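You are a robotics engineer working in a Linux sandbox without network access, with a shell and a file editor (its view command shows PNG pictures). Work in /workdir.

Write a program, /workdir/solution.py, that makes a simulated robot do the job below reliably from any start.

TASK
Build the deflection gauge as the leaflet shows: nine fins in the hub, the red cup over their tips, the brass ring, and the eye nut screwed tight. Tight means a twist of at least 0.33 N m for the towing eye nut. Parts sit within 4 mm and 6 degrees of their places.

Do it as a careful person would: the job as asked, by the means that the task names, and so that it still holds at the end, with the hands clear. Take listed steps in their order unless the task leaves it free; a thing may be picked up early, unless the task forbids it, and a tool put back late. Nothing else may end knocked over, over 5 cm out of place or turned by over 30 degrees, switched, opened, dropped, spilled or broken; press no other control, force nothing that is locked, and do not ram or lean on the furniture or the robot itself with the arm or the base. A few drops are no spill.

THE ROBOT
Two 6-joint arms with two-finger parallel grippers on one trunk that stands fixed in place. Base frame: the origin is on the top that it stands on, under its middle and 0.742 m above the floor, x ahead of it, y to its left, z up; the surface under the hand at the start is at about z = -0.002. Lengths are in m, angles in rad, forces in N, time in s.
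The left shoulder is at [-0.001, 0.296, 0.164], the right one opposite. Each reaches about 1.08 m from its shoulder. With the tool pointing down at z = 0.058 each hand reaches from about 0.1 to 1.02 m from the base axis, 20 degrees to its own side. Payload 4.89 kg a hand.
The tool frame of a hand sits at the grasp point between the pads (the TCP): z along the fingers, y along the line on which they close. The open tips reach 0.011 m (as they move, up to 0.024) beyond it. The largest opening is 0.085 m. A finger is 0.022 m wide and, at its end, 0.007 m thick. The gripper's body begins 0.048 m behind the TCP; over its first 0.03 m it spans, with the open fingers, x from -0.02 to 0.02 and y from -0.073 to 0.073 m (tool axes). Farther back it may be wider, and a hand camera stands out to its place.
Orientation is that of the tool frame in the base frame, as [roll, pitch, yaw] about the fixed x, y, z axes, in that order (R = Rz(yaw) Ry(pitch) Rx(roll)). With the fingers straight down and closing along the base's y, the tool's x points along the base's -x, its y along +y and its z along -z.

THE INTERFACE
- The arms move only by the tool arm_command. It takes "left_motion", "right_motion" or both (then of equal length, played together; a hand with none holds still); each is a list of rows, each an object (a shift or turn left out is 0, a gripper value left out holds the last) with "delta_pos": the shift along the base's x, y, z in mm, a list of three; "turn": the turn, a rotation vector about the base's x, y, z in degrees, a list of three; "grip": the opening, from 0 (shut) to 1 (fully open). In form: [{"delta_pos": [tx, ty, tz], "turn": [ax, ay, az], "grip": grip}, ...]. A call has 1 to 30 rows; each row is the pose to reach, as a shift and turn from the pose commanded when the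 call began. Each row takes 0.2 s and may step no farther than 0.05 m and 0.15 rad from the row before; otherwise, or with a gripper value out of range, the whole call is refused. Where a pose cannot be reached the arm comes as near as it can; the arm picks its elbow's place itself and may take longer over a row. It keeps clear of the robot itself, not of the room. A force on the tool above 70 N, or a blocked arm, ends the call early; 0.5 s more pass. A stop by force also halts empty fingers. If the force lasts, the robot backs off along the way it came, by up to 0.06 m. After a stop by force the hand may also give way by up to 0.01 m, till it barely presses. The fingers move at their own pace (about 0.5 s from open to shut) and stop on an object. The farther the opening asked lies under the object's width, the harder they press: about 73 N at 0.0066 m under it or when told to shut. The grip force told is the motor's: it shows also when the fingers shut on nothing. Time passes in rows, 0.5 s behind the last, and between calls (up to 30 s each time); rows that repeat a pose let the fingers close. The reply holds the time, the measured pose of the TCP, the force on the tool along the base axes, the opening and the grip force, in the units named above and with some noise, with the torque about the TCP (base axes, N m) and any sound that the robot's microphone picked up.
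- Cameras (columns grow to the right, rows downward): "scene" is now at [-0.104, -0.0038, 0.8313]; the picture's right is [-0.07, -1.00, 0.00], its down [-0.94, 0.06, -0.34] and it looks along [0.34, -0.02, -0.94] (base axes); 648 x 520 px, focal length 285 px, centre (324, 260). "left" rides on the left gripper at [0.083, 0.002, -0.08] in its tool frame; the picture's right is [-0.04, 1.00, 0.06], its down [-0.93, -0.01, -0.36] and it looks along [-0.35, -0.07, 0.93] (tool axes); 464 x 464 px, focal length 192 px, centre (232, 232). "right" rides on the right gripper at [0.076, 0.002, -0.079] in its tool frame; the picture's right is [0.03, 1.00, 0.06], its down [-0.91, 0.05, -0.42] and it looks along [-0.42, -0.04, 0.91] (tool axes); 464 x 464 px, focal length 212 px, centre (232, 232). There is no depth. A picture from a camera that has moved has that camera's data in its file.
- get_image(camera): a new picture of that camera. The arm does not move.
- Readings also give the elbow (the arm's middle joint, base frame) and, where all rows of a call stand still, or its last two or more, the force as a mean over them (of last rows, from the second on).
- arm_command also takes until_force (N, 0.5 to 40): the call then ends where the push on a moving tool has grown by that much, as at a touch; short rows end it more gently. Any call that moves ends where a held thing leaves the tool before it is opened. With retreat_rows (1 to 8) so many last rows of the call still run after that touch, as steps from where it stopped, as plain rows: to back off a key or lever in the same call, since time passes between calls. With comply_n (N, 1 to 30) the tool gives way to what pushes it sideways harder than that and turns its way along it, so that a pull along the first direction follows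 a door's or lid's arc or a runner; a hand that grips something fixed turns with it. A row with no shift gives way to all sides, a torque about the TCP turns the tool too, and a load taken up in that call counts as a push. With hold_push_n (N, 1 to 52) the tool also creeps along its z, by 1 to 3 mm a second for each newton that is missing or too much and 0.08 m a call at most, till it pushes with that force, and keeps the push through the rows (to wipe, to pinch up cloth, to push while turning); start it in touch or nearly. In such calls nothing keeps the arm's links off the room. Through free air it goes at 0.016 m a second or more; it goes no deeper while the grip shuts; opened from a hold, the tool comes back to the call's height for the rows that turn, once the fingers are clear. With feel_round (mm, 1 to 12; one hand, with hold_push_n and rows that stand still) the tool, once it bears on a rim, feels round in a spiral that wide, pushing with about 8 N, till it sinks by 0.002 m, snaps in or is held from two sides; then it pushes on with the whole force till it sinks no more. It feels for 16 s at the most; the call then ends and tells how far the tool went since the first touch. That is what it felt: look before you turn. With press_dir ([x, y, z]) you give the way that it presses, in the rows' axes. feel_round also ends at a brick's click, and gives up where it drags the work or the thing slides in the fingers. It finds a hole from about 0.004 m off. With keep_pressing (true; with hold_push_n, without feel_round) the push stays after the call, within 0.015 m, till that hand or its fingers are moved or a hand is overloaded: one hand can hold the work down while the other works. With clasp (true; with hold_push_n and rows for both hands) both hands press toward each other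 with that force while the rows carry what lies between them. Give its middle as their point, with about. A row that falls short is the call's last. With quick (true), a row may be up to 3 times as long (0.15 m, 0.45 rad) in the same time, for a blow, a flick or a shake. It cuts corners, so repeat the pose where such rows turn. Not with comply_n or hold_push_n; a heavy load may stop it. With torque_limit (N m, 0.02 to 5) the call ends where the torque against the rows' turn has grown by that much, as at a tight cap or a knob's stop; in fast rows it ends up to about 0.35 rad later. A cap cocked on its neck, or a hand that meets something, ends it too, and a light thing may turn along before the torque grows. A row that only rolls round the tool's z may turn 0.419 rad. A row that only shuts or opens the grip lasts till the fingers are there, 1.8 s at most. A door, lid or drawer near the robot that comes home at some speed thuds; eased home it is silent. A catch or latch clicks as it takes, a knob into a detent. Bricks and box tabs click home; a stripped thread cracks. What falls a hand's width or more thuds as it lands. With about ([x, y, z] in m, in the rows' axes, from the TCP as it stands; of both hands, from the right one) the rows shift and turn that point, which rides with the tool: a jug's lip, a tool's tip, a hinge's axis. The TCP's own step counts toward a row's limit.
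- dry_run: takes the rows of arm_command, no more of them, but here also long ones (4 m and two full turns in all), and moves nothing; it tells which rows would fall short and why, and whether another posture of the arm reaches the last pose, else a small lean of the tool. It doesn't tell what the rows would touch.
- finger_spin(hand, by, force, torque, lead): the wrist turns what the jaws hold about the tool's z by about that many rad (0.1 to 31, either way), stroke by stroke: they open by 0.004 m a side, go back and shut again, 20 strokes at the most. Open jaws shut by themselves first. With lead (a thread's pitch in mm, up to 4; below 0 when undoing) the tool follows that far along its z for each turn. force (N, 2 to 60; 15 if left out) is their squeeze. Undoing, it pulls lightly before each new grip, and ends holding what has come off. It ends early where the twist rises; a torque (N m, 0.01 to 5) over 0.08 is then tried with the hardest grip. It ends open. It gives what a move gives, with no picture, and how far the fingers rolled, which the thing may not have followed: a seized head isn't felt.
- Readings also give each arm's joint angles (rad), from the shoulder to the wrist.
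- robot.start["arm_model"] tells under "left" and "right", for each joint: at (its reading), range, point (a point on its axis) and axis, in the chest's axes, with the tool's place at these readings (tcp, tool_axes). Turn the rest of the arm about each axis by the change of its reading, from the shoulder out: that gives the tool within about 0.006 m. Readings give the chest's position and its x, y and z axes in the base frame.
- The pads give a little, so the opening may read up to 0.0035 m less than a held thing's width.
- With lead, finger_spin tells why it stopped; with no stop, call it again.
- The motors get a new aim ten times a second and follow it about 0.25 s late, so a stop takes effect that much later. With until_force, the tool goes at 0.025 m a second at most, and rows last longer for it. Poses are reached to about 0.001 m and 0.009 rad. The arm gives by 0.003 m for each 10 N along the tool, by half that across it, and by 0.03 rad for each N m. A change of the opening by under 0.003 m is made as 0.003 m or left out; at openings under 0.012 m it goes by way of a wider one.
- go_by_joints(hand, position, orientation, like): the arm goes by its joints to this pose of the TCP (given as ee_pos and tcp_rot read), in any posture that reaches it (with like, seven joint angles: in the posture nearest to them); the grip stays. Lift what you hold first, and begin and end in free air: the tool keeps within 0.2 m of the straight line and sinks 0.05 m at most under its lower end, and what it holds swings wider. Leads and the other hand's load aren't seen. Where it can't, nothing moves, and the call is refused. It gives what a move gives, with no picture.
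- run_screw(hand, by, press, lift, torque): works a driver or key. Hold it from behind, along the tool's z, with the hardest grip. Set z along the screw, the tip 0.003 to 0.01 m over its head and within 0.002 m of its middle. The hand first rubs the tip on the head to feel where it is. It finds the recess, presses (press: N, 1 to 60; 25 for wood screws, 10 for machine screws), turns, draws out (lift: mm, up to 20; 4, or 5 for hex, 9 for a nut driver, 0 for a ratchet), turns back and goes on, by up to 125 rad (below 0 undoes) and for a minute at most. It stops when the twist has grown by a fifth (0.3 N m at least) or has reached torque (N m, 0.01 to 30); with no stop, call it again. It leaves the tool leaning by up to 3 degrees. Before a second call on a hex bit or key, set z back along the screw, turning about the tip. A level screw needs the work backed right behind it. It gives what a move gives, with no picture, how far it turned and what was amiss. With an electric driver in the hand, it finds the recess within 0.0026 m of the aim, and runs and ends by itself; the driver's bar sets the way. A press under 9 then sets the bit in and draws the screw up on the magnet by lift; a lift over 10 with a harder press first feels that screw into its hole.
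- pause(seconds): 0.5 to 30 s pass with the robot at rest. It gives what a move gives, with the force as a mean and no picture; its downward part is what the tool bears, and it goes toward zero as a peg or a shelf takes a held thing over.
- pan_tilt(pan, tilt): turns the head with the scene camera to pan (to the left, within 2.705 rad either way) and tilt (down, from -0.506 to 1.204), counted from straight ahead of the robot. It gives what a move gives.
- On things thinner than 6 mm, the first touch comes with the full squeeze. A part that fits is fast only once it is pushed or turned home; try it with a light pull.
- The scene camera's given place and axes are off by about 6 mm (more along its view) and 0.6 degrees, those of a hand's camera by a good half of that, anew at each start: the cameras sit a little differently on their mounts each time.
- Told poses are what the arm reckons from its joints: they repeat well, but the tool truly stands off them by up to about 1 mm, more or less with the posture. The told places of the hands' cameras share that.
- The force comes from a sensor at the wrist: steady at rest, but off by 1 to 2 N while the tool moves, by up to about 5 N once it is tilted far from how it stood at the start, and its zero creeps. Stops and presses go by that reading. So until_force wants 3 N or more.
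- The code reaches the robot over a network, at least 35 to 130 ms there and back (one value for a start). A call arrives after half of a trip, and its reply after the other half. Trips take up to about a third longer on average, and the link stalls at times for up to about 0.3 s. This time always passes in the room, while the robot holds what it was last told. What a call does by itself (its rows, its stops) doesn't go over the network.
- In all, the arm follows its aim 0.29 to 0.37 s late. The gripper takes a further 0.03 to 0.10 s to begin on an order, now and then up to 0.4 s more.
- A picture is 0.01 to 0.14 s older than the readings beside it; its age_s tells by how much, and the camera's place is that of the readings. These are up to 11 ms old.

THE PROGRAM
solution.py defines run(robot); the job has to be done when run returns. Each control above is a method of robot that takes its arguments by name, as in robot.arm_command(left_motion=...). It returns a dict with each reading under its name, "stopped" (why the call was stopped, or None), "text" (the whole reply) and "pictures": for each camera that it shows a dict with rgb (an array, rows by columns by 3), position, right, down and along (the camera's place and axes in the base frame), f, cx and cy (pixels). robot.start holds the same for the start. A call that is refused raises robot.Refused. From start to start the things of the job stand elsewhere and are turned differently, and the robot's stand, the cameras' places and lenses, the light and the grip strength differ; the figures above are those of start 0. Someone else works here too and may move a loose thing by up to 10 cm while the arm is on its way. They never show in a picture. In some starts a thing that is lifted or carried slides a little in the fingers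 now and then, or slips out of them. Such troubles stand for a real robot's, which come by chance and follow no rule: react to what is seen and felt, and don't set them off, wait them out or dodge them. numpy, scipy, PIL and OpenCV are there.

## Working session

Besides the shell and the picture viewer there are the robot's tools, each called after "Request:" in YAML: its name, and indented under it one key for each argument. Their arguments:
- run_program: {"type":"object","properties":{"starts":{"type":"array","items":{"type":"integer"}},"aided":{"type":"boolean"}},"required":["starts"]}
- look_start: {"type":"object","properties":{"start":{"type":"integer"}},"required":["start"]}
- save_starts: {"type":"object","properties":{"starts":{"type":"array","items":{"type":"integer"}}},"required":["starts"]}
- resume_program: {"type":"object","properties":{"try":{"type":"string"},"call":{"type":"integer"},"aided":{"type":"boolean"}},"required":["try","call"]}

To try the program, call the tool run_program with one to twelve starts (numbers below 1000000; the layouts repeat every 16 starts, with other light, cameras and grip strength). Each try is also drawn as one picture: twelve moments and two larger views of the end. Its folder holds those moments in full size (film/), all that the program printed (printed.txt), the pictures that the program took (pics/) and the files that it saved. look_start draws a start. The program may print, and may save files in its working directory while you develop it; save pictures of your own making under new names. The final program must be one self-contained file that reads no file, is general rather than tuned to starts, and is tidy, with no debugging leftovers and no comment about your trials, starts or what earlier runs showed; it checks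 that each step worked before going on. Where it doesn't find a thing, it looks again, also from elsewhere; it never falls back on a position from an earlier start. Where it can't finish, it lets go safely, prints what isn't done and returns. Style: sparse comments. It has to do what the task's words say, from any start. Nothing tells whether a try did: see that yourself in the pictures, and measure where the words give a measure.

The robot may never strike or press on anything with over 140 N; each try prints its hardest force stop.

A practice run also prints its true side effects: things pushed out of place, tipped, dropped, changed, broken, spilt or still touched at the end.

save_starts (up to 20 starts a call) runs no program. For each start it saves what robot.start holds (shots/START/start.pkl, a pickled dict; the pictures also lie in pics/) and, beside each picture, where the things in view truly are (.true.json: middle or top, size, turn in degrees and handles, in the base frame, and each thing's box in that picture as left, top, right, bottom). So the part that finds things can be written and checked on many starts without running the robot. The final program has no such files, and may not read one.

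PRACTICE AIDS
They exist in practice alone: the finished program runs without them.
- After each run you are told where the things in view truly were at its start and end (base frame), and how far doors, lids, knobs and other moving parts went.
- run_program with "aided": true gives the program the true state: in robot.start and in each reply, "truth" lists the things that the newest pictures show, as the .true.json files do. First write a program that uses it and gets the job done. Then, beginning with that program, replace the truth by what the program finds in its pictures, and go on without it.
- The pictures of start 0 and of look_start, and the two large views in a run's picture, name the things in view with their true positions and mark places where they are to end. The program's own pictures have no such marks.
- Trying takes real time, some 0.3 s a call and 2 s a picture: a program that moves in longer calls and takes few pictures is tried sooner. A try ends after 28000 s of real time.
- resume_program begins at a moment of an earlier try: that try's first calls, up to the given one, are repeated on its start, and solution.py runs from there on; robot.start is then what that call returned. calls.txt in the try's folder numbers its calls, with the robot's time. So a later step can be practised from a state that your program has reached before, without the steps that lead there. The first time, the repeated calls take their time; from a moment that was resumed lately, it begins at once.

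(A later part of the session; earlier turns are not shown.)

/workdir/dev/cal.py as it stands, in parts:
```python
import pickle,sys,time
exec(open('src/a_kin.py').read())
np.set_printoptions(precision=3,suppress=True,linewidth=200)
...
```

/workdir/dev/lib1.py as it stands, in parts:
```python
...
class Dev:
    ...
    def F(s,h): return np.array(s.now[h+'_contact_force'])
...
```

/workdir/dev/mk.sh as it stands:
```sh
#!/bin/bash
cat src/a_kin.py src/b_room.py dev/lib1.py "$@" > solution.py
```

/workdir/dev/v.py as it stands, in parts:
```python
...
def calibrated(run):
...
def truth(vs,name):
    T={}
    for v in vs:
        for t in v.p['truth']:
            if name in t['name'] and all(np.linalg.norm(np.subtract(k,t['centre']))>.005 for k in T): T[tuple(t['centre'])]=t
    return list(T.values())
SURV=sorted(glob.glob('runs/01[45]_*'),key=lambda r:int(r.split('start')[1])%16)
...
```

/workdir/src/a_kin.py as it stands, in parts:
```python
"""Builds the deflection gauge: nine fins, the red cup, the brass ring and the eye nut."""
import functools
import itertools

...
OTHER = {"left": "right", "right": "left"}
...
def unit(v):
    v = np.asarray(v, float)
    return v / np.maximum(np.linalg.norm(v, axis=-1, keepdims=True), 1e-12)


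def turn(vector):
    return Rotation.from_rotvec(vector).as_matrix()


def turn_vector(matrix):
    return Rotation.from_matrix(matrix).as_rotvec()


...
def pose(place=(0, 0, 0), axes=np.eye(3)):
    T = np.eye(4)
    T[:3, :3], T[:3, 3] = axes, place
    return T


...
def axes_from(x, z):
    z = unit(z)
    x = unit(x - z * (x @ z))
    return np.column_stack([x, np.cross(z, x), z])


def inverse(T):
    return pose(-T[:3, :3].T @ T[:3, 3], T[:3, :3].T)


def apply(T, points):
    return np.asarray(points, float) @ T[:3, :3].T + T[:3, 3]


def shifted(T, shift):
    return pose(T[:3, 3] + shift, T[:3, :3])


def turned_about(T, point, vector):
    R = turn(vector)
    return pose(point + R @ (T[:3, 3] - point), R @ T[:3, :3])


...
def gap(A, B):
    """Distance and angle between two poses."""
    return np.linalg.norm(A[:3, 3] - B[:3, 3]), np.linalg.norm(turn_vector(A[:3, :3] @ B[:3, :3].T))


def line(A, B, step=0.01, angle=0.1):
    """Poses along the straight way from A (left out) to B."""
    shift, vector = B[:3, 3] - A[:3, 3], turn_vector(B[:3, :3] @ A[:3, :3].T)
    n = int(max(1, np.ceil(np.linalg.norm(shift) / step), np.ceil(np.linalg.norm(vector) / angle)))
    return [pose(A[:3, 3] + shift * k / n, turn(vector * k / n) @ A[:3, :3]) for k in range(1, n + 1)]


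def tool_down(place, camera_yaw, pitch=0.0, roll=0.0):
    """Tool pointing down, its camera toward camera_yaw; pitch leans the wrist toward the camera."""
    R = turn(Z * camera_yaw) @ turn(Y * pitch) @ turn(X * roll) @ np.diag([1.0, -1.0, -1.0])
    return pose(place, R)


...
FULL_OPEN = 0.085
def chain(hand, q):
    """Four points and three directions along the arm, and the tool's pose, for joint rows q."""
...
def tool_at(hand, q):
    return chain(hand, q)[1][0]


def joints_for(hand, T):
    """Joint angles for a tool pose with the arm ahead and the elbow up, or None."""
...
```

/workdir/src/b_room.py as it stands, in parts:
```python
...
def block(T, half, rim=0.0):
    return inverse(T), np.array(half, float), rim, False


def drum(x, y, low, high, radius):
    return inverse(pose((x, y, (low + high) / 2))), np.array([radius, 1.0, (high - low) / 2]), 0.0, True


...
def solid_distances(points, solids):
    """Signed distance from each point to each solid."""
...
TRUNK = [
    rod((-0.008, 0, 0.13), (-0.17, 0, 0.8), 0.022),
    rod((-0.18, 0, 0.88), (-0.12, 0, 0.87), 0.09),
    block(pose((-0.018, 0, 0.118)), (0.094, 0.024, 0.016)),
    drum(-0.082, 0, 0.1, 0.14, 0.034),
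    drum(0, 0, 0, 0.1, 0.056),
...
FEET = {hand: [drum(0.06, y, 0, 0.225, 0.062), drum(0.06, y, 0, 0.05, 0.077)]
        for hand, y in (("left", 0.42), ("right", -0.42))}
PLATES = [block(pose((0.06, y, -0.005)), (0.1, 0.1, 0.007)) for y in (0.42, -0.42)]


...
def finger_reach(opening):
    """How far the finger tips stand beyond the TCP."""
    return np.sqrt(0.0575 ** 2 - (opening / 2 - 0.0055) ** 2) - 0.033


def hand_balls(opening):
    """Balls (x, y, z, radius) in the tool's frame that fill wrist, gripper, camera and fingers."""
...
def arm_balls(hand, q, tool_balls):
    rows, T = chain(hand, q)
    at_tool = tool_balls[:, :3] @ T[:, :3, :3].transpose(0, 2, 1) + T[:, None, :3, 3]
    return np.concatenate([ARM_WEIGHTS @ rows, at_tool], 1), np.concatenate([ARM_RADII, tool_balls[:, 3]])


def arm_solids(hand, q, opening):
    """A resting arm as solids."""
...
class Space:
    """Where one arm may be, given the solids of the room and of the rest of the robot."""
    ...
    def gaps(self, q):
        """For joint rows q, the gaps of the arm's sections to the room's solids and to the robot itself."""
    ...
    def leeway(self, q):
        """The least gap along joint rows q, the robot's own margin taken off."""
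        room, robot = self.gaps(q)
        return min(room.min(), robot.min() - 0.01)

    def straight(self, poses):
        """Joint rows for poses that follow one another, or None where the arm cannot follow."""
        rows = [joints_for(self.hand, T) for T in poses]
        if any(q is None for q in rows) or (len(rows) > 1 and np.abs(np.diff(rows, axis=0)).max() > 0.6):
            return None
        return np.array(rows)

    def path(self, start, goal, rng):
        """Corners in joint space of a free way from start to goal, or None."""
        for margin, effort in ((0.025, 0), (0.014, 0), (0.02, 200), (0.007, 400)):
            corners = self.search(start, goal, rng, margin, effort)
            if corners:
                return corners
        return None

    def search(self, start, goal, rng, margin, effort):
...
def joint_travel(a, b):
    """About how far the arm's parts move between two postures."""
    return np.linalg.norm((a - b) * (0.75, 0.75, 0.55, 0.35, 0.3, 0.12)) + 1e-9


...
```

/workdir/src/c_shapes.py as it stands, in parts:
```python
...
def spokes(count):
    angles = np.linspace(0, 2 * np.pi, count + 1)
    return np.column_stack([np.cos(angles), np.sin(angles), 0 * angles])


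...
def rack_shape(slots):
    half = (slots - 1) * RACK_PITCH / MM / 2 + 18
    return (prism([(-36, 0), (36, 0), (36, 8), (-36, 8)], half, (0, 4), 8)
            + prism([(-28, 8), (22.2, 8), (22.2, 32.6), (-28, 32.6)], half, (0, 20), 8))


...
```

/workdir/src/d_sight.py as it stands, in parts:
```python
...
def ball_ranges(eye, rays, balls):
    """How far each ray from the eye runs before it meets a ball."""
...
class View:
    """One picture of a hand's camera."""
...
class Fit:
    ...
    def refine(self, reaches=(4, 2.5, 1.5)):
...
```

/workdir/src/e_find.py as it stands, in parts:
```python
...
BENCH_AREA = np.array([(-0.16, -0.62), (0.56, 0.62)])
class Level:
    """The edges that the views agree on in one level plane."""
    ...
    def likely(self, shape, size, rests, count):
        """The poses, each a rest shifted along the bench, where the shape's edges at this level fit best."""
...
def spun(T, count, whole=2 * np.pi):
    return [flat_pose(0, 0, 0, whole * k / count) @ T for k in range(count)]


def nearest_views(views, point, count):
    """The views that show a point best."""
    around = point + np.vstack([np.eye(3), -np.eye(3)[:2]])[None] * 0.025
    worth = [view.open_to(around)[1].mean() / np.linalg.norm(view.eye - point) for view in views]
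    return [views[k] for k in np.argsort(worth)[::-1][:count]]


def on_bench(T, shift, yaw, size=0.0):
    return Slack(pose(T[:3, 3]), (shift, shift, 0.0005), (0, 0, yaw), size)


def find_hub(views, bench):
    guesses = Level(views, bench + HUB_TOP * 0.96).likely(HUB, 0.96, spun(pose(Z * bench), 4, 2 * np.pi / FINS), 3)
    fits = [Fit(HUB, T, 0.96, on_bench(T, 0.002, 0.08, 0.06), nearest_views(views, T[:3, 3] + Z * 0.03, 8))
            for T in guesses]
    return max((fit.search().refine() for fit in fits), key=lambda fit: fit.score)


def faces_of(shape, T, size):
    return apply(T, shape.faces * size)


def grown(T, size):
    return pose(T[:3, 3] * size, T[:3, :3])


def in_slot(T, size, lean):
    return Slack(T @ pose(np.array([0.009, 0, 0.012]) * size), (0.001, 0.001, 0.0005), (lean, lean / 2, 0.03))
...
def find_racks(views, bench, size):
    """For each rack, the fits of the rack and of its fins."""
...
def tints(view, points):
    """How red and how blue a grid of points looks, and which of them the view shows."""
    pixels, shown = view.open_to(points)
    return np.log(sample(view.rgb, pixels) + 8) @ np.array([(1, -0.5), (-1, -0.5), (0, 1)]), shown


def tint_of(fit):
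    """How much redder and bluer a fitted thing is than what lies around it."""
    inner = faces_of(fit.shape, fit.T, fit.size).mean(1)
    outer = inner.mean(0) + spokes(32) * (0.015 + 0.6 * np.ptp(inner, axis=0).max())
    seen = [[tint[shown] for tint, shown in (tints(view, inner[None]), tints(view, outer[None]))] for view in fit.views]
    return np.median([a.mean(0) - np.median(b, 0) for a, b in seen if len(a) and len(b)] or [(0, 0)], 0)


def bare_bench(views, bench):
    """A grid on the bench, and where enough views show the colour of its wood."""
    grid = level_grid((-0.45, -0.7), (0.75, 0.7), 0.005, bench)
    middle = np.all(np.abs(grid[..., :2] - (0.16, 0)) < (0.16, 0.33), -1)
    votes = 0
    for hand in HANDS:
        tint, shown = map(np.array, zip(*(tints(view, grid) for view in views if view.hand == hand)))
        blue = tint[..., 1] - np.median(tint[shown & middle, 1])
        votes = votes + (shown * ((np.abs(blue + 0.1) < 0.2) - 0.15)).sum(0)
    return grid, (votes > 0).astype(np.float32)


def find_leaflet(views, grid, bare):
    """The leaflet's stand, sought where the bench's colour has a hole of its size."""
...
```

```bash
cd /workdir
python - <<'E'
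s=open('src/b_room.py').read()
s=s.replace('''PLATES = [block(pose((0.06, y, -0.005)), (0.1, 0.1, 0.007)) for y in (0.42, -0.42)]
''','''BOUNDS = [block(pose((x, 0, 0.5)), (0.1, 2, 1)) for x in (-0.54, 0.8)]
''')
s=s.replace('''        """The least gap along joint rows q, the robot's own margin taken off."""
        room, robot = self.gaps(q)
        return min(room.min(), robot.min() - 0.01)
''','''        """The least gap along joint rows q; the bench, which is the room's first solid, may come closest."""
        room, robot = self.gaps(q)
        room[:, ::len(self.room)] *= 5
        return min(room.min(), robot.min() - 0.008)
''')
open('src/b_room.py','w').write(s)
s=open('src/a_kin.py').read()
s=s.replace('import functools\n','import collections\nimport functools\n')
s=s.replace('''def shifted(T, shift):''','''def grown(T, size):
    return pose(T[:3, 3] * size, T[:3, :3])


def shifted(T, shift):''')
open('src/a_kin.py','w').write(s)
s=open('src/e_find.py').read()
s=s.replace('''def grown(T, size):
    return pose(T[:3, 3] * size, T[:3, :3])


''','')
open('src/e_find.py','w').write(s)
E
cat > src/f_things.py <<'E'


# ---------------------------------------------------------------- the things and how they can be held

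Grasp = collections.namedtuple("Grasp", "T width opening cost")


def pinch(tips, width, play, cost):
    """The grasp that brings the finger tips to a pose."""
    return Grasp(tips @ pose(-Z * finger_reach(width)), width, min(width + play, FULL_OPEN), cost)


def round_grasps(floor, width, pitches=(0, 0.3, -0.3, 0.6, -0.6)):
    """Grasps across an upright cylinder that keep the finger tips above a floor."""
    return [pinch(tool_down(Z * (floor + 0.005 * abs(pitch)), yaw, pitch) @ pose(-X * 0.006 * np.sign(pitch)),
                  width, 0.014, 1.5 * abs(pitch))
            for pitch in pitches for yaw in np.arange(24) * np.pi / 12]


def slab(a, b, depth, half):
    """A block that lies to the left of the edge from a to b, both given as (x, z) in mm."""
    a, b = (np.array([x, 0, z]) * MM for x, z in (a, b))
    inward = np.cross(unit(b - a), Y)
    return block(pose((a + b + inward * depth * MM) / 2, axes_from(b - a, inward)),
                 (np.linalg.norm(b - a) / 2, half * MM, depth * MM / 2))


class Thing:
    name, shape, body, middle, tint = "", None, (), np.zeros(3), (0.0, 0.0)

    def __init__(self, T, size):
        self.T, self.size, self.seat = T, size, None

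    @property
    def centre(self):
        return apply(self.T, self.middle * self.size)

    @property
    def faces(self):
        return faces_of(self.shape, self.T, self.size)

    @property
    def upright(self):
        return self.T[2, 2] > 0.9

    def solids(self):
        return [(grown(frame, self.size) @ inverse(self.T), half * self.size, rim * self.size, is_round)
                for frame, half, rim, is_round in self.body]

    def balls(self, T):
        points = np.vstack([self.shape.edges[:, 0], self.shape.chords[:, 0]])
        points = points[np.unique(np.round(points / 0.014), axis=0, return_index=True)[1]]
        return np.column_stack([apply(T, points * self.size), np.full(len(points), 0.002)])

    def rests(self):
        """For each face that it may lie on: its pose on the bench, and how many headings look different."""
        return [(np.eye(4), 1)]

    def grasps(self):
        """Grasps, in its own frame, with which it can be put in its place."""
        return []

    def passing_grasps(self):
        """Grasps with which it can only be handed to the other hand."""
        return []


class Leaflet(Thing):
    name, shape = "leaflet", LEAFLET
    body = slab((97.5, 0), (0, 269), 8, 215), slab((0, 269), (-97.5, 0), 8, 215), slab((-50, 0), (50, 0), 130, 215)


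class Rack(Thing):
    name, middle = "rack", Z * 0.02

    def __init__(self, T, size, slots):
        super().__init__(T, size)
        self.shape = rack_shape(slots)
        half = self.shape.faces[..., 1].max() / MM
        self.body = slab((-36, 0), (36, 0), 8, half), slab((-28, 0), (22.2, 0), 33, half)


class Hub(Thing):
    name, shape, middle = "hub", HUB, Z * HUB_TOP
    body = drum(0, 0, 0, HUB_TOP, HUB_RADIUS), drum(0, 0, 0, 0.194, 0.0102), drum(0, 0, 0, STUD_TOP, 0.0055)

    def rests(self):
        return [(T, 1) for T in spun(np.eye(4), 4, 2 * np.pi / FINS)]

    def grasps(self):
        return round_grasps(0.171 * self.size, 0.0204 * self.size, (0, 0.3, -0.3))


class Fin(Thing):
    name, shape, middle, tint = "fin", FIN, np.array([0.028, 0, 0.085]), (0.0, 0.2)
    body = (slab((0, 160), (0, 0), 8.1, 2.5), slab((0, 147), (0, 24), 28, 2.5), slab((60, 45), (60, 112), 35, 2.5),
            slab((60, 112), (27, 147), 24, 2.5))

    def rests(self):
        return [(pose(Z * 0.0025, turn(X * side * np.pi / 2)) @ pose(-self.middle), 36) for side in (-1, 1)]

    def face_grasps(self, x, z, leans):
        return [pinch(tool_down(np.array([x, 0, z]) * self.size, yaw, lean * np.cos(yaw)) @ pose(Z * 0.018),
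                      0.005 * self.size, 0.011, 2 * abs(lean - leans[0]) + yaw / 2)
                for lean in leans for yaw in (0, np.pi)]

    def grasps(self):
        return self.face_grasps(0.034, 0.129, (0, 0.2, -0.15, 0.45, 0.75))

    def steadying_grasps(self):
        return self.face_grasps(0.054, 0.098, (1.0, 0.8, 1.2))

    def passing_grasps(self):
        across = [pose(np.array([0.03, 0, z]) * self.size, axes_from(Z * end, Y * side)) @ pose(Z * 0.0012)
                  for z in (0.072, 0.1) for end in (-1, 1) for side in (-1, 1)]
        return [pinch(T, 0.06 * self.size, 0.014, 0) for T in across] + self.face_grasps(0.04, 0.08, (1.6, 1.2, 2.0))


class Cup(Thing):
    name, shape, middle, tint = "red cup", CUP, Z * 0.014, (0.3, 0.0)
    body = drum(0, 0, 0, 0.016, 0.0303), drum(0, 0, 0, 0.0305, 0.0177)
    OVER = pose(Z * 0.0305, turn(X * np.pi))

    def rests(self):
        return [(np.eye(4), 1), (self.OVER, 1)]

    def grasps(self):
        return round_grasps(0.018 * self.size + 0.002, 0.0354 * self.size)

    def passing_grasps(self):
        return [grasp._replace(T=grown(self.OVER, self.size) @ grasp.T)
                for grasp in round_grasps(0.019 * self.size, 0.0606 * self.size)]


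class Ring(Thing):
    name, shape, middle, tint = "brass ring", RING, Z * 0.005, (0.0, -0.3)
    body = [drum(0, 0, 0, 0.01, 0.0186)]

    def grasps(self):
        return round_grasps(0.002, 0.0372 * self.size)


class Nut(Thing):
    name, shape, middle, tint = "eye nut", NUT, Z * 0.0371, (0.0, 0.4)
    body = drum(0, 0, 0, 0.02, 0.0144), block(pose(Z * 0.037), (0.0051, 0.022, 0.022))

    def rests(self):
        return [(pose((-0.0362, 0, 0.0178), turn(Y * 1.792) @ turn(Z * np.pi)), 12), (np.eye(4), 12)]

    def grasps(self):
        return [pinch(tool_down(Z * (0.0207 * self.size + 0.002), yaw), 0.0102 * self.size, 0.02, 0)
                for yaw in (-np.pi / 2, np.pi / 2)]

    def passing_grasps(self):
        collar = pose(Z * (0.0155 * self.size - 0.011))
        return [pinch(collar @ pose(axes=turn(Z * (side + roll)) @ turn(Y * lean) @ axes_from(Z * end, -X)) @ pose(Z * 0.006),
                      0.0288 * self.size, 0.014, abs(roll) + abs(lean) + 0.2 * end)
                for side in (0, np.pi) for roll in (0, 0.25, -0.25) for lean in (0, 0.3, 0.6, -0.2) for end in (-1, 1)]


def find_loose(thing, views, bench, area, others):
    """The best fit of a thing that rests on the bench within an area, and how much it is worth."""
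    def worth(fit):
        return fit.score * min(1.0, fit.count / 80) + tint_of(fit) @ thing.tint

    size, fits = thing.size, []
    solids = [solid for other in others for solid in other.solids()] + TRUNK + FEET["left"] + FEET["right"]
    blockers = np.vstack([other.faces for other in others])
    for rest, headings in thing.rests():
        rest = shifted(grown(rest, size), Z * bench)
        level = Level(views, apply(rest, thing.middle * size)[2], area)
        for T in level.likely(thing.shape, size, spun(rest, headings), 6):
            centre = apply(T, thing.middle * size)
            if solid_distances(centre[None], solids).min() > 0.002:
                near, slack = nearest_views(views, centre, 6), on_bench(pose(centre), 0.002, 0.15)
                fits += [Fit(thing.shape, turned_about(T, centre, Z * yaw), size, slack, near, blockers)
                         for yaw in np.linspace(0, 2 * np.pi, min(headings, 12), endpoint=False)]
    found = [(fit, worth(fit.search((2, 2, 1), 150).refine((2.5, 1.5)))) for fit in fits]
    return max(found, key=lambda entry: entry[1], default=(None, 0.0))
E
cat > dev/t9.py <<'E'
exec(open('dev/v.py').read())
exec(open('src/f_things.py').read())
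def err(T,c,name,vs):
    t=min(truth(vs,name),key=lambda t:np.linalg.norm(apply(T,c)-t['centre'])); return np.linalg.norm((apply(T,c)-t['centre'])[:2]*1000),t['yaw']
for r in SURV[int(sys.argv[1])::2]:
    vs,z=calibrated(r); z=np.mean(list(z.values())); t0=time.time()
    H=find_hub(vs,z); s=H.size; F=find_leaflet(vs,*bare_bench(vs,z)); th=[Hub(H.T,s),Leaflet(F.T,F.size)]
    for R in find_racks(vs,z,s): th+=[Rack(R[0].T,s,len(R)-1)]+[Fin(f.T,s) for f in R[1:]]
    print(r[9:],end=' ')
    for K in (Cup,Ring,Nut):
        t=K(None,s); F,w=find_loose(t,vs,z,BENCH_AREA,th); t.T=F.T; th.append(t)
        print(t.name,'%.2f %.2f (%.0f) up %.1f'%(w,F.score,err(F.T,(0,0,.029*s),t.name.split()[1],vs)[0],F.T[2,2]),end='; ')
    print('false',*['%.2f'%find_loose(K(None,s),vs,z,BENCH_AREA,th)[1] for K in (Cup,Ring,Nut,Fin)],'t%.0f'%(time.time()-t0))
    pickle.dump((z,[(type(t).__name__,t.T,t.size,len(t.shape.faces) and round((t.shape.faces[...,1].max()-.018)/RACK_PITCH*2+1)) for t in th],vs[-1].p['last']),open(r+'/scene.pkl','wb'))
E
export OMP_NUM_THREADS=1 OPENBLAS_NUM_THREADS=1; (python dev/t9.py 0 > /tmp/o0 &  python dev/t9.py 1 > /tmp/o1; wait); cat /tmp/o0 /tmp/o1 | sed 's/  */ /g'
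```

```text
start0 red cup 0.90 0.62 (1) up 1.0; brass ring 0.82 0.67 (1) up 1.0; eye nut 0.48 0.35 (2) up -0.2; false 0.24 0.16 0.29 0.50 t33
start18 red cup 0.88 0.68 (1) up 1.0; brass ring 0.86 0.72 (0) up 1.0; eye nut 0.49 0.44 (2) up -0.2; false 0.24 0.21 0.35 0.54 t35
start4 red cup 0.88 0.62 (1) up 1.0; brass ring 0.67 0.72 (1) up 1.0; eye nut 0.60 0.46 (2) up -0.2; false 0.21 0.23 0.36 0.59 t37
start6 red cup 0.98 0.75 (1) up 1.0; brass ring 0.81 0.67 (1) up 1.0; eye nut 0.41 0.35 (2) up -0.2; false 0.21 0.22 0.20 0.52 t33
start8 red cup 0.95 0.70 (1) up 1.0; brass ring 0.87 0.76 (1) up 1.0; eye nut 0.56 0.39 (4) up -0.2; false 0.30 0.22 0.41 0.31 t34
start10 red cup 0.80 0.55 (1) up 1.0; brass ring 0.52 0.42 (0) up 1.0; eye nut 0.45 0.38 (2) up -0.2; false 0.17 0.20 0.24 0.48 t36
start13 red cup 0.83 0.69 (1) up 1.0; brass ring 0.71 0.57 (2) up 1.0; eye nut 0.50 0.41 (1) up -0.2; false 0.23 0.20 0.36 0.58 t32
start15 red cup 0.88 0.54 (1) up 1.0; brass ring 0.65 0.67 (1) up 1.0; eye nut 0.49 0.39 (2) up -0.2; false 0.24 0.19 0.25 0.58 t34
start1 red cup 0.95 0.68 (1) up 1.0; brass ring 0.71 0.59 (1) up 1.0; eye nut 0.58 0.46 (1) up -0.2; false 0.21 0.19 0.35 0.52 t36
start3 red cup 0.89 0.68 (0) up 1.0; brass ring 0.75 0.64 (1) up 1.0; eye nut 0.43 0.36 (3) up -0.2; false 0.21 0.21 0.30 0.52 t37
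start5 red cup 0.97 0.70 (1) up 1.0; brass ring 0.77 0.65 (0) up 1.0; eye nut 0.53 0.42 (2) up -0.2; false 0.23 0.20 0.30 0.49 t33
start7 red cup 0.71 0.51 (2) up 1.0; brass ring 0.80 0.67 (2) up 1.0; eye nut 0.41 0.31 (1) up -0.2; false 0.18 0.15 0.32 0.67 t33
start9 red cup 1.02 0.74 (1) up 1.0; brass ring 0.76 0.65 (2) up 1.0; eye nut 0.61 0.50 (3) up -0.2; false 0.25 0.21 0.40 0.53 t36
start11 red cup 0.95 0.66 (2) up 1.0; brass ring 0.58 0.48 (1) up 1.0; eye nut 0.47 0.36 (1) up -0.2; false 0.21 0.20 0.41 0.41 t35
start14 red cup 0.93 0.64 (1) up 1.0; brass ring 0.65 0.55 (1) up 1.0; eye nut 0.52 0.36 (3) up -0.2; false 0.35 0.25 0.42 0.54 t37
```

```bash
cd /workdir && python - <<'E'
s=open('src/e_find.py').read()
i=s.index('def tint_of'); j=s.index('def bare_bench')
s=s[:i]+'''def standing_out(fit, tint):
    """How much more of a tint a fitted thing has than most of what lies around it."""
    inner = faces_of(fit.shape, fit.T, fit.size).mean(1)
    outer = inner.mean(0) + spokes(32) * (0.012 + 0.6 * np.ptp(inner, axis=0).max())
    seen = [[colours[shown] @ tint for colours, shown in (tints(view, inner[None]), tints(view, outer[None]))]
            for view in fit.views]
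    return np.median([a.mean() - np.quantile(b, 0.75) for a, b in seen if len(a) and len(b)] or [0.0])


'''+s[j:]
open('src/e_find.py','w').write(s)
s=open('src/f_things.py').read()
s=s.replace("tint_of(fit) @ thing.tint","standing_out(fit, thing.tint)").replace("(0.0, 0.4)","(0.0, 0.6)")
open('src/f_things.py','w').write(s)
E
cat > src/g_arm.py <<'E'


# ---------------------------------------------------------------- moving the arms

class Mishap(Exception):
    """A step that went wrong; another attempt may mend it."""


def eased(hand, a, b):
    """Calls' worth of tool poses that lead from one posture to another, each ending at rest."""
    count = 2
    while count < 29:
        t = np.linspace(0, 1, count + 1)[:, None]
        poses = chain(hand, a + (b - a) * (0.4 * t + 0.6 * t * t * (3 - 2 * t)))[1]
        excess = np.max([np.divide(gap(A, B), (0.046, 0.14)) for A, B in zip(poses, poses[1:])])
        if excess <= 1:
            if max(gap(poses[0], T)[1] for T in poses) > 2.8:
                break
            return [list(poses[1:])]
        count = max(count + 1, int(count * excess))
    return eased(hand, a, (a + b) / 2) + eased(hand, (a + b) / 2, b)


class Arm:
    CAMERA, GAZE = np.array([0.08, 0, -0.08]), unit((-0.2, 0, 1))

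    def __init__(self, cell, hand):
        self.cell, self.hand = cell, hand
        self.mount = np.eye(4)
        self.load = self.hold = self.least_width = None

    @property
    def other(self):
        return self.cell.arms[OTHER[self.hand]]

    def reads(self, name):
        return np.array(self.cell.now[f"{self.hand}_{name}"], float)

    @property
    def tool(self):
        return pose(self.reads("ee_pos"), Rotation.from_euler("xyz", self.reads("tcp_rot")).as_matrix())

    @property
    def joints(self):
        return np.delete(self.reads("joint angles"), 2)

    @property
    def width(self):
        return float(np.clip(self.reads("width"), 0, FULL_OPEN))

    def balls(self, q=None):
        centres, radii = arm_balls(self.hand, self.joints if q is None else q, hand_balls(self.width))
        return np.column_stack([centres[0], radii])

    def carry(self, thing, hold=None):
        self.load, self.hold, self.least_width = thing, hold, 0.5 * self.width
        if thing:
            thing.T = self.tool @ hold

    def space(self, opening=None, skip=(), load=None, hold=None, alone=False):
        """The room for this arm; alone leaves out the other arm, which can step aside."""
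        load, hold, other = load or self.load, self.hold if hold is None else hold, self.other
        balls = hand_balls(self.width if opening is None else opening)
        if load and load not in skip:
            balls = np.vstack([balls, load.balls(hold)])
        robot = [] if alone else arm_solids(other.hand, other.joints, other.width)
        return Space(self.hand, balls, self.cell.room([load, *skip]), robot)

    def rows(self, poses, opening=None):
        start, rows, last = self.tool, [], np.zeros(3)
        for T in poses:
            vector = turn_vector(T[:3, :3] @ start[:3, :3].T)
            turns = vector + np.array([[-1], [0], [1]]) * 2 * np.pi * unit(vector)
            last = turns[np.linalg.norm(turns - last, axis=1).argmin()]
            rows.append({"delta_pos": ((T - start)[:3, 3] / MM).tolist(), "turn": np.degrees(last).tolist()})
            if opening is not None:
                rows[-1]["grip"] = float(np.clip(opening / FULL_OPEN, 0, 1))
        return {f"{self.hand}_motion": rows}

    def play(self, poses, opening=None, **options):
        """Leads the tool through poses; tells whether it got to their end without a stop."""
        self.cell.now = self.cell.robot.arm_command(**self.rows([*poses, poses[-1]], opening), **options)
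        for arm in self.cell.arms.values():
            if arm.load:
                thing, thing.T = arm.load, arm.tool @ arm.hold
                if arm.width < arm.least_width:
                    arm.carry(None)
                    self.cell.things.remove(thing)
                    raise Mishap(f"the {thing.name} slipped out of the fingers")
        return not self.cell.now["stopped"]

    def move(self, T, step=0.02, **options):
        distance, angle = gap(self.tool, T)
        return self.play(line(self.tool, T, max(step, distance / 28), max(0.1, angle / 28)), **options)

    def shift(self, by, step=0.02, **options):
        return self.move(shifted(self.tool, by), step, **options)

    def grip(self, opening):
        if abs(opening - self.width) > 0.002:
            self.play([self.tool] * 3, opening)

    def can_follow(self, poses):
        some = poses[::-1][::int(np.ceil(len(poses) / 30))][::-1]
        try:
            return "every row" in self.cell.robot.dry_run(**self.rows(some))["text"]
        except self.cell.robot.Refused:
            return False

    def travel(self, q, onward=()):
        """Goes to a posture by a free way, if there is one and the onward poses can follow."""
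        corners = self.space().path(self.joints, q, self.cell.rng)
        if corners is None:
            return False
        calls = [poses for a, b in zip(corners, corners[1:]) for poses in eased(self.hand, a, b)]
        if not self.can_follow([*itertools.chain(*calls), *onward]):
            return False
        self.follow(calls)
        return True

    def follow(self, calls):
        for poses in calls:
            if not self.play(line(self.tool, poses[0], 0.045, 0.14) + poses[1:]) or gap(self.tool, poses[-1])[0] > 0.008:
                raise Mishap(f"the {self.hand} arm was held up on its way")

    def reach(self, poses, opening=None):
        """Goes to the first of some poses, with the other arm out of the way of them all."""
        space = self.space(opening, alone=True)
        rows = space.straight(poses)
        if rows is None or not self.can_swing(rows[0, 0]):
            return False
        if not self.other.load and not self.other.make_room(*arm_balls(self.hand, rows, space.tool_balls)):
            return False
        if not self.travel(rows[0], poses[1:]):
            return False
        if opening is not None:
            self.grip(opening)
        return True

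    def can_swing(self, to):
        """Whether the low shoulder clears the things on the bench while the first joint turns to an angle."""
        rows = np.tile(self.joints, (int(abs(to - self.joints[0]) / 0.08) + 2, 1))
        rows[:, 0] = np.linspace(rows[0, 0], to, len(rows))
        centres, radii = arm_balls(self.hand, rows, np.zeros((0, 4)))
        gaps = (solid_distances(centres[:, :5], self.cell.room([self.load])) - radii[:5, None]).min((1, 2))
        return gaps.min() >= min(0.006, gaps[0] - 0.001)

    def make_room(self, centres, radii):
        """Steps away from where the other arm's balls will be."""
        def clearance(q):
            return min((solid_distances(centres, arm_solids(self.hand, q, self.width)) - radii[:, None]).min(), 0.08)

        now, space = self.joints, self.space()
        if clearance(now) > 0.05:
            return True
        rests = [np.array([q1, q2, q3, q2 + q3, np.pi / 2, 0.9 * now[5]])
                 for q1 in (now[0], *np.arange(-1.2, 1.7, 0.2)) if self.can_swing(q1)
                 for q2, q3 in ((-0.6, 2.0), (-0.3, 1.5), (-0.6, 1.6), (0, 1.1), (-0.4, 1.0))]
        rests = [q for q in rests if clearance(q) > max(clearance(now) + 0.005, 0.012) and space.leeway(q) > 0.008]
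        rests.sort(key=lambda q: joint_travel(q, now) - 30 * clearance(q))
        return any(self.travel(q) for q in rests[:5]) or clearance(now) > 0.012

    def picture(self):
        picture = self.cell.robot.get_image(camera=self.hand)["pictures"][self.hand]
        return View(picture, self.hand, self.mount, np.vstack([self.balls(), self.other.balls()]))

    def look(self, point, distances, merit, skip=()):
        """A view of a point from a direction of high merit, or None if there is no free place for it."""
        space, now, options = self.space(), self.joints, []
        screens = self.cell.room(skip)[1:] + space.robot
        for rise, out, distance in itertools.product((0.15, 0.5, 0.85, 1.2), spokes(10)[1:], distances):
            back = np.cos(rise) * out + np.sin(rise) * Z
            if merit(back) > 0 and solid_distances(point + np.arange(0.04, distance, 0.01)[:, None] * back, screens).min() > 0.008:
                for roll in spokes(8)[1:]:
                    R = axes_from(Z, -back) @ axes_from(roll, Z) @ axes_from(X, self.GAZE).T
                    q = joints_for(self.hand, pose(point + back * distance - R @ self.CAMERA, R))
                    if q is not None:
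                        options.append((0.5 * joint_travel(q, now) + 4 * distance - 2 * merit(back), q))
        options.sort(key=lambda option: option[0])
        free = (q for _, q in options if space.leeway(q) > 0.015 and self.can_swing(q[0]) and self.sees(q, point))
        return self.picture() if any(self.travel(q) for q in itertools.islice(free, 4)) else None

    def sees(self, q, point):
        eye = apply(tool_at(self.hand, q), self.CAMERA)
        rays = unit(point + spokes(4) * 0.015 - eye)
        return ball_ranges(eye, rays, np.vstack([self.balls(q), FIXED_BALLS])).min() > np.linalg.norm(point - eye)
E
export OMP_NUM_THREADS=1 OPENBLAS_NUM_THREADS=1; (python dev/t9.py 0 > /tmp/o0 &  python dev/t9.py 1 > /tmp/o1; wait); cat /tmp/o0 /tmp/o1 | sed 's/  */ /g; s/up [-0-9.]*//g'
```

```text
start0 red c 0.62 (1) ; brass ring 0.81 0.67 (1) ; eye nut 0.54 0.35 (2) ; false 0.24 0.15 0.35 0.50 t35
start18 red c 0.68 (1) ; brass ring 0.86 0.72 (0) ; eye nut 0.51 0.44 (2) ; false 0.21 0.20 0.26 0.53 t36
start4 red c 0.62 (1) ; brass ring 0.67 0.72 (1) ; eye nut 0.66 0.46 (2) ; false 0.20 0.22 0.32 0.58 t36
start6 red c 0.75 (1) ; brass ring 0.81 0.67 (1) ; eye nut 0.43 0.35 (2) ; false 0.21 0.21 0.17 0.52 t33
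start8 red c 0.70 (1) ; brass ring 0.85 0.76 (1) ; eye nut 0.63 0.39 (4) ; false 0.29 0.19 0.40 0.28 t32
start10 red c 0.55 (1) ; brass ring 0.51 0.42 (0) ; eye nut 0.48 0.38 (2) ; false 0.17 0.19 0.27 0.48 t36
start13 red c 0.69 (1) ; brass ring 0.70 0.57 (2) ; eye nut 0.54 0.41 (1) ; false 0.22 0.19 0.28 0.55 t33
start15 red c 0.54 (1) ; brass ring 0.64 0.67 (1) ; eye nut 0.52 0.39 (2) ; false 0.23 0.17 0.22 0.56 t34
start1 red c 0.68 (1) ; brass ring 0.71 0.59 (1) ; eye nut 0.62 0.46 (1) ; false 0.21 0.18 0.19 0.49 t36
start3 red c 0.68 (0) ; brass ring 0.75 0.64 (1) ; eye nut 0.45 0.36 (3) ; false 0.21 0.19 0.31 0.51 t38
start5 red c 0.70 (1) ; brass ring 0.77 0.65 (0) ; eye nut 0.57 0.42 (2) ; false 0.23 0.18 0.27 0.48 t31
start7 red c 0.51 (2) ; brass ring 0.80 0.67 (2) ; eye nut 0.46 0.31 (1) ; false 0.18 0.14 0.38 0.64 t32
start9 red c 0.74 (1) ; brass ring 0.76 0.65 (2) ; eye nut 0.44 0.50 (3) ; false 0.22 0.20 0.30 0.51 t35
start11 red c 0.66 (2) ; brass ring 0.57 0.48 (1) ; eye nut 0.51 0.36 (1) ; false 0.20 0.19 0.26 0.38 t35
start14 red c 0.64 (1) ; brass ring 0.64 0.55 (1) ; eye nut 0.59 0.36 (3) ; false 0.32 0.22 0.45 0.52 t37
```

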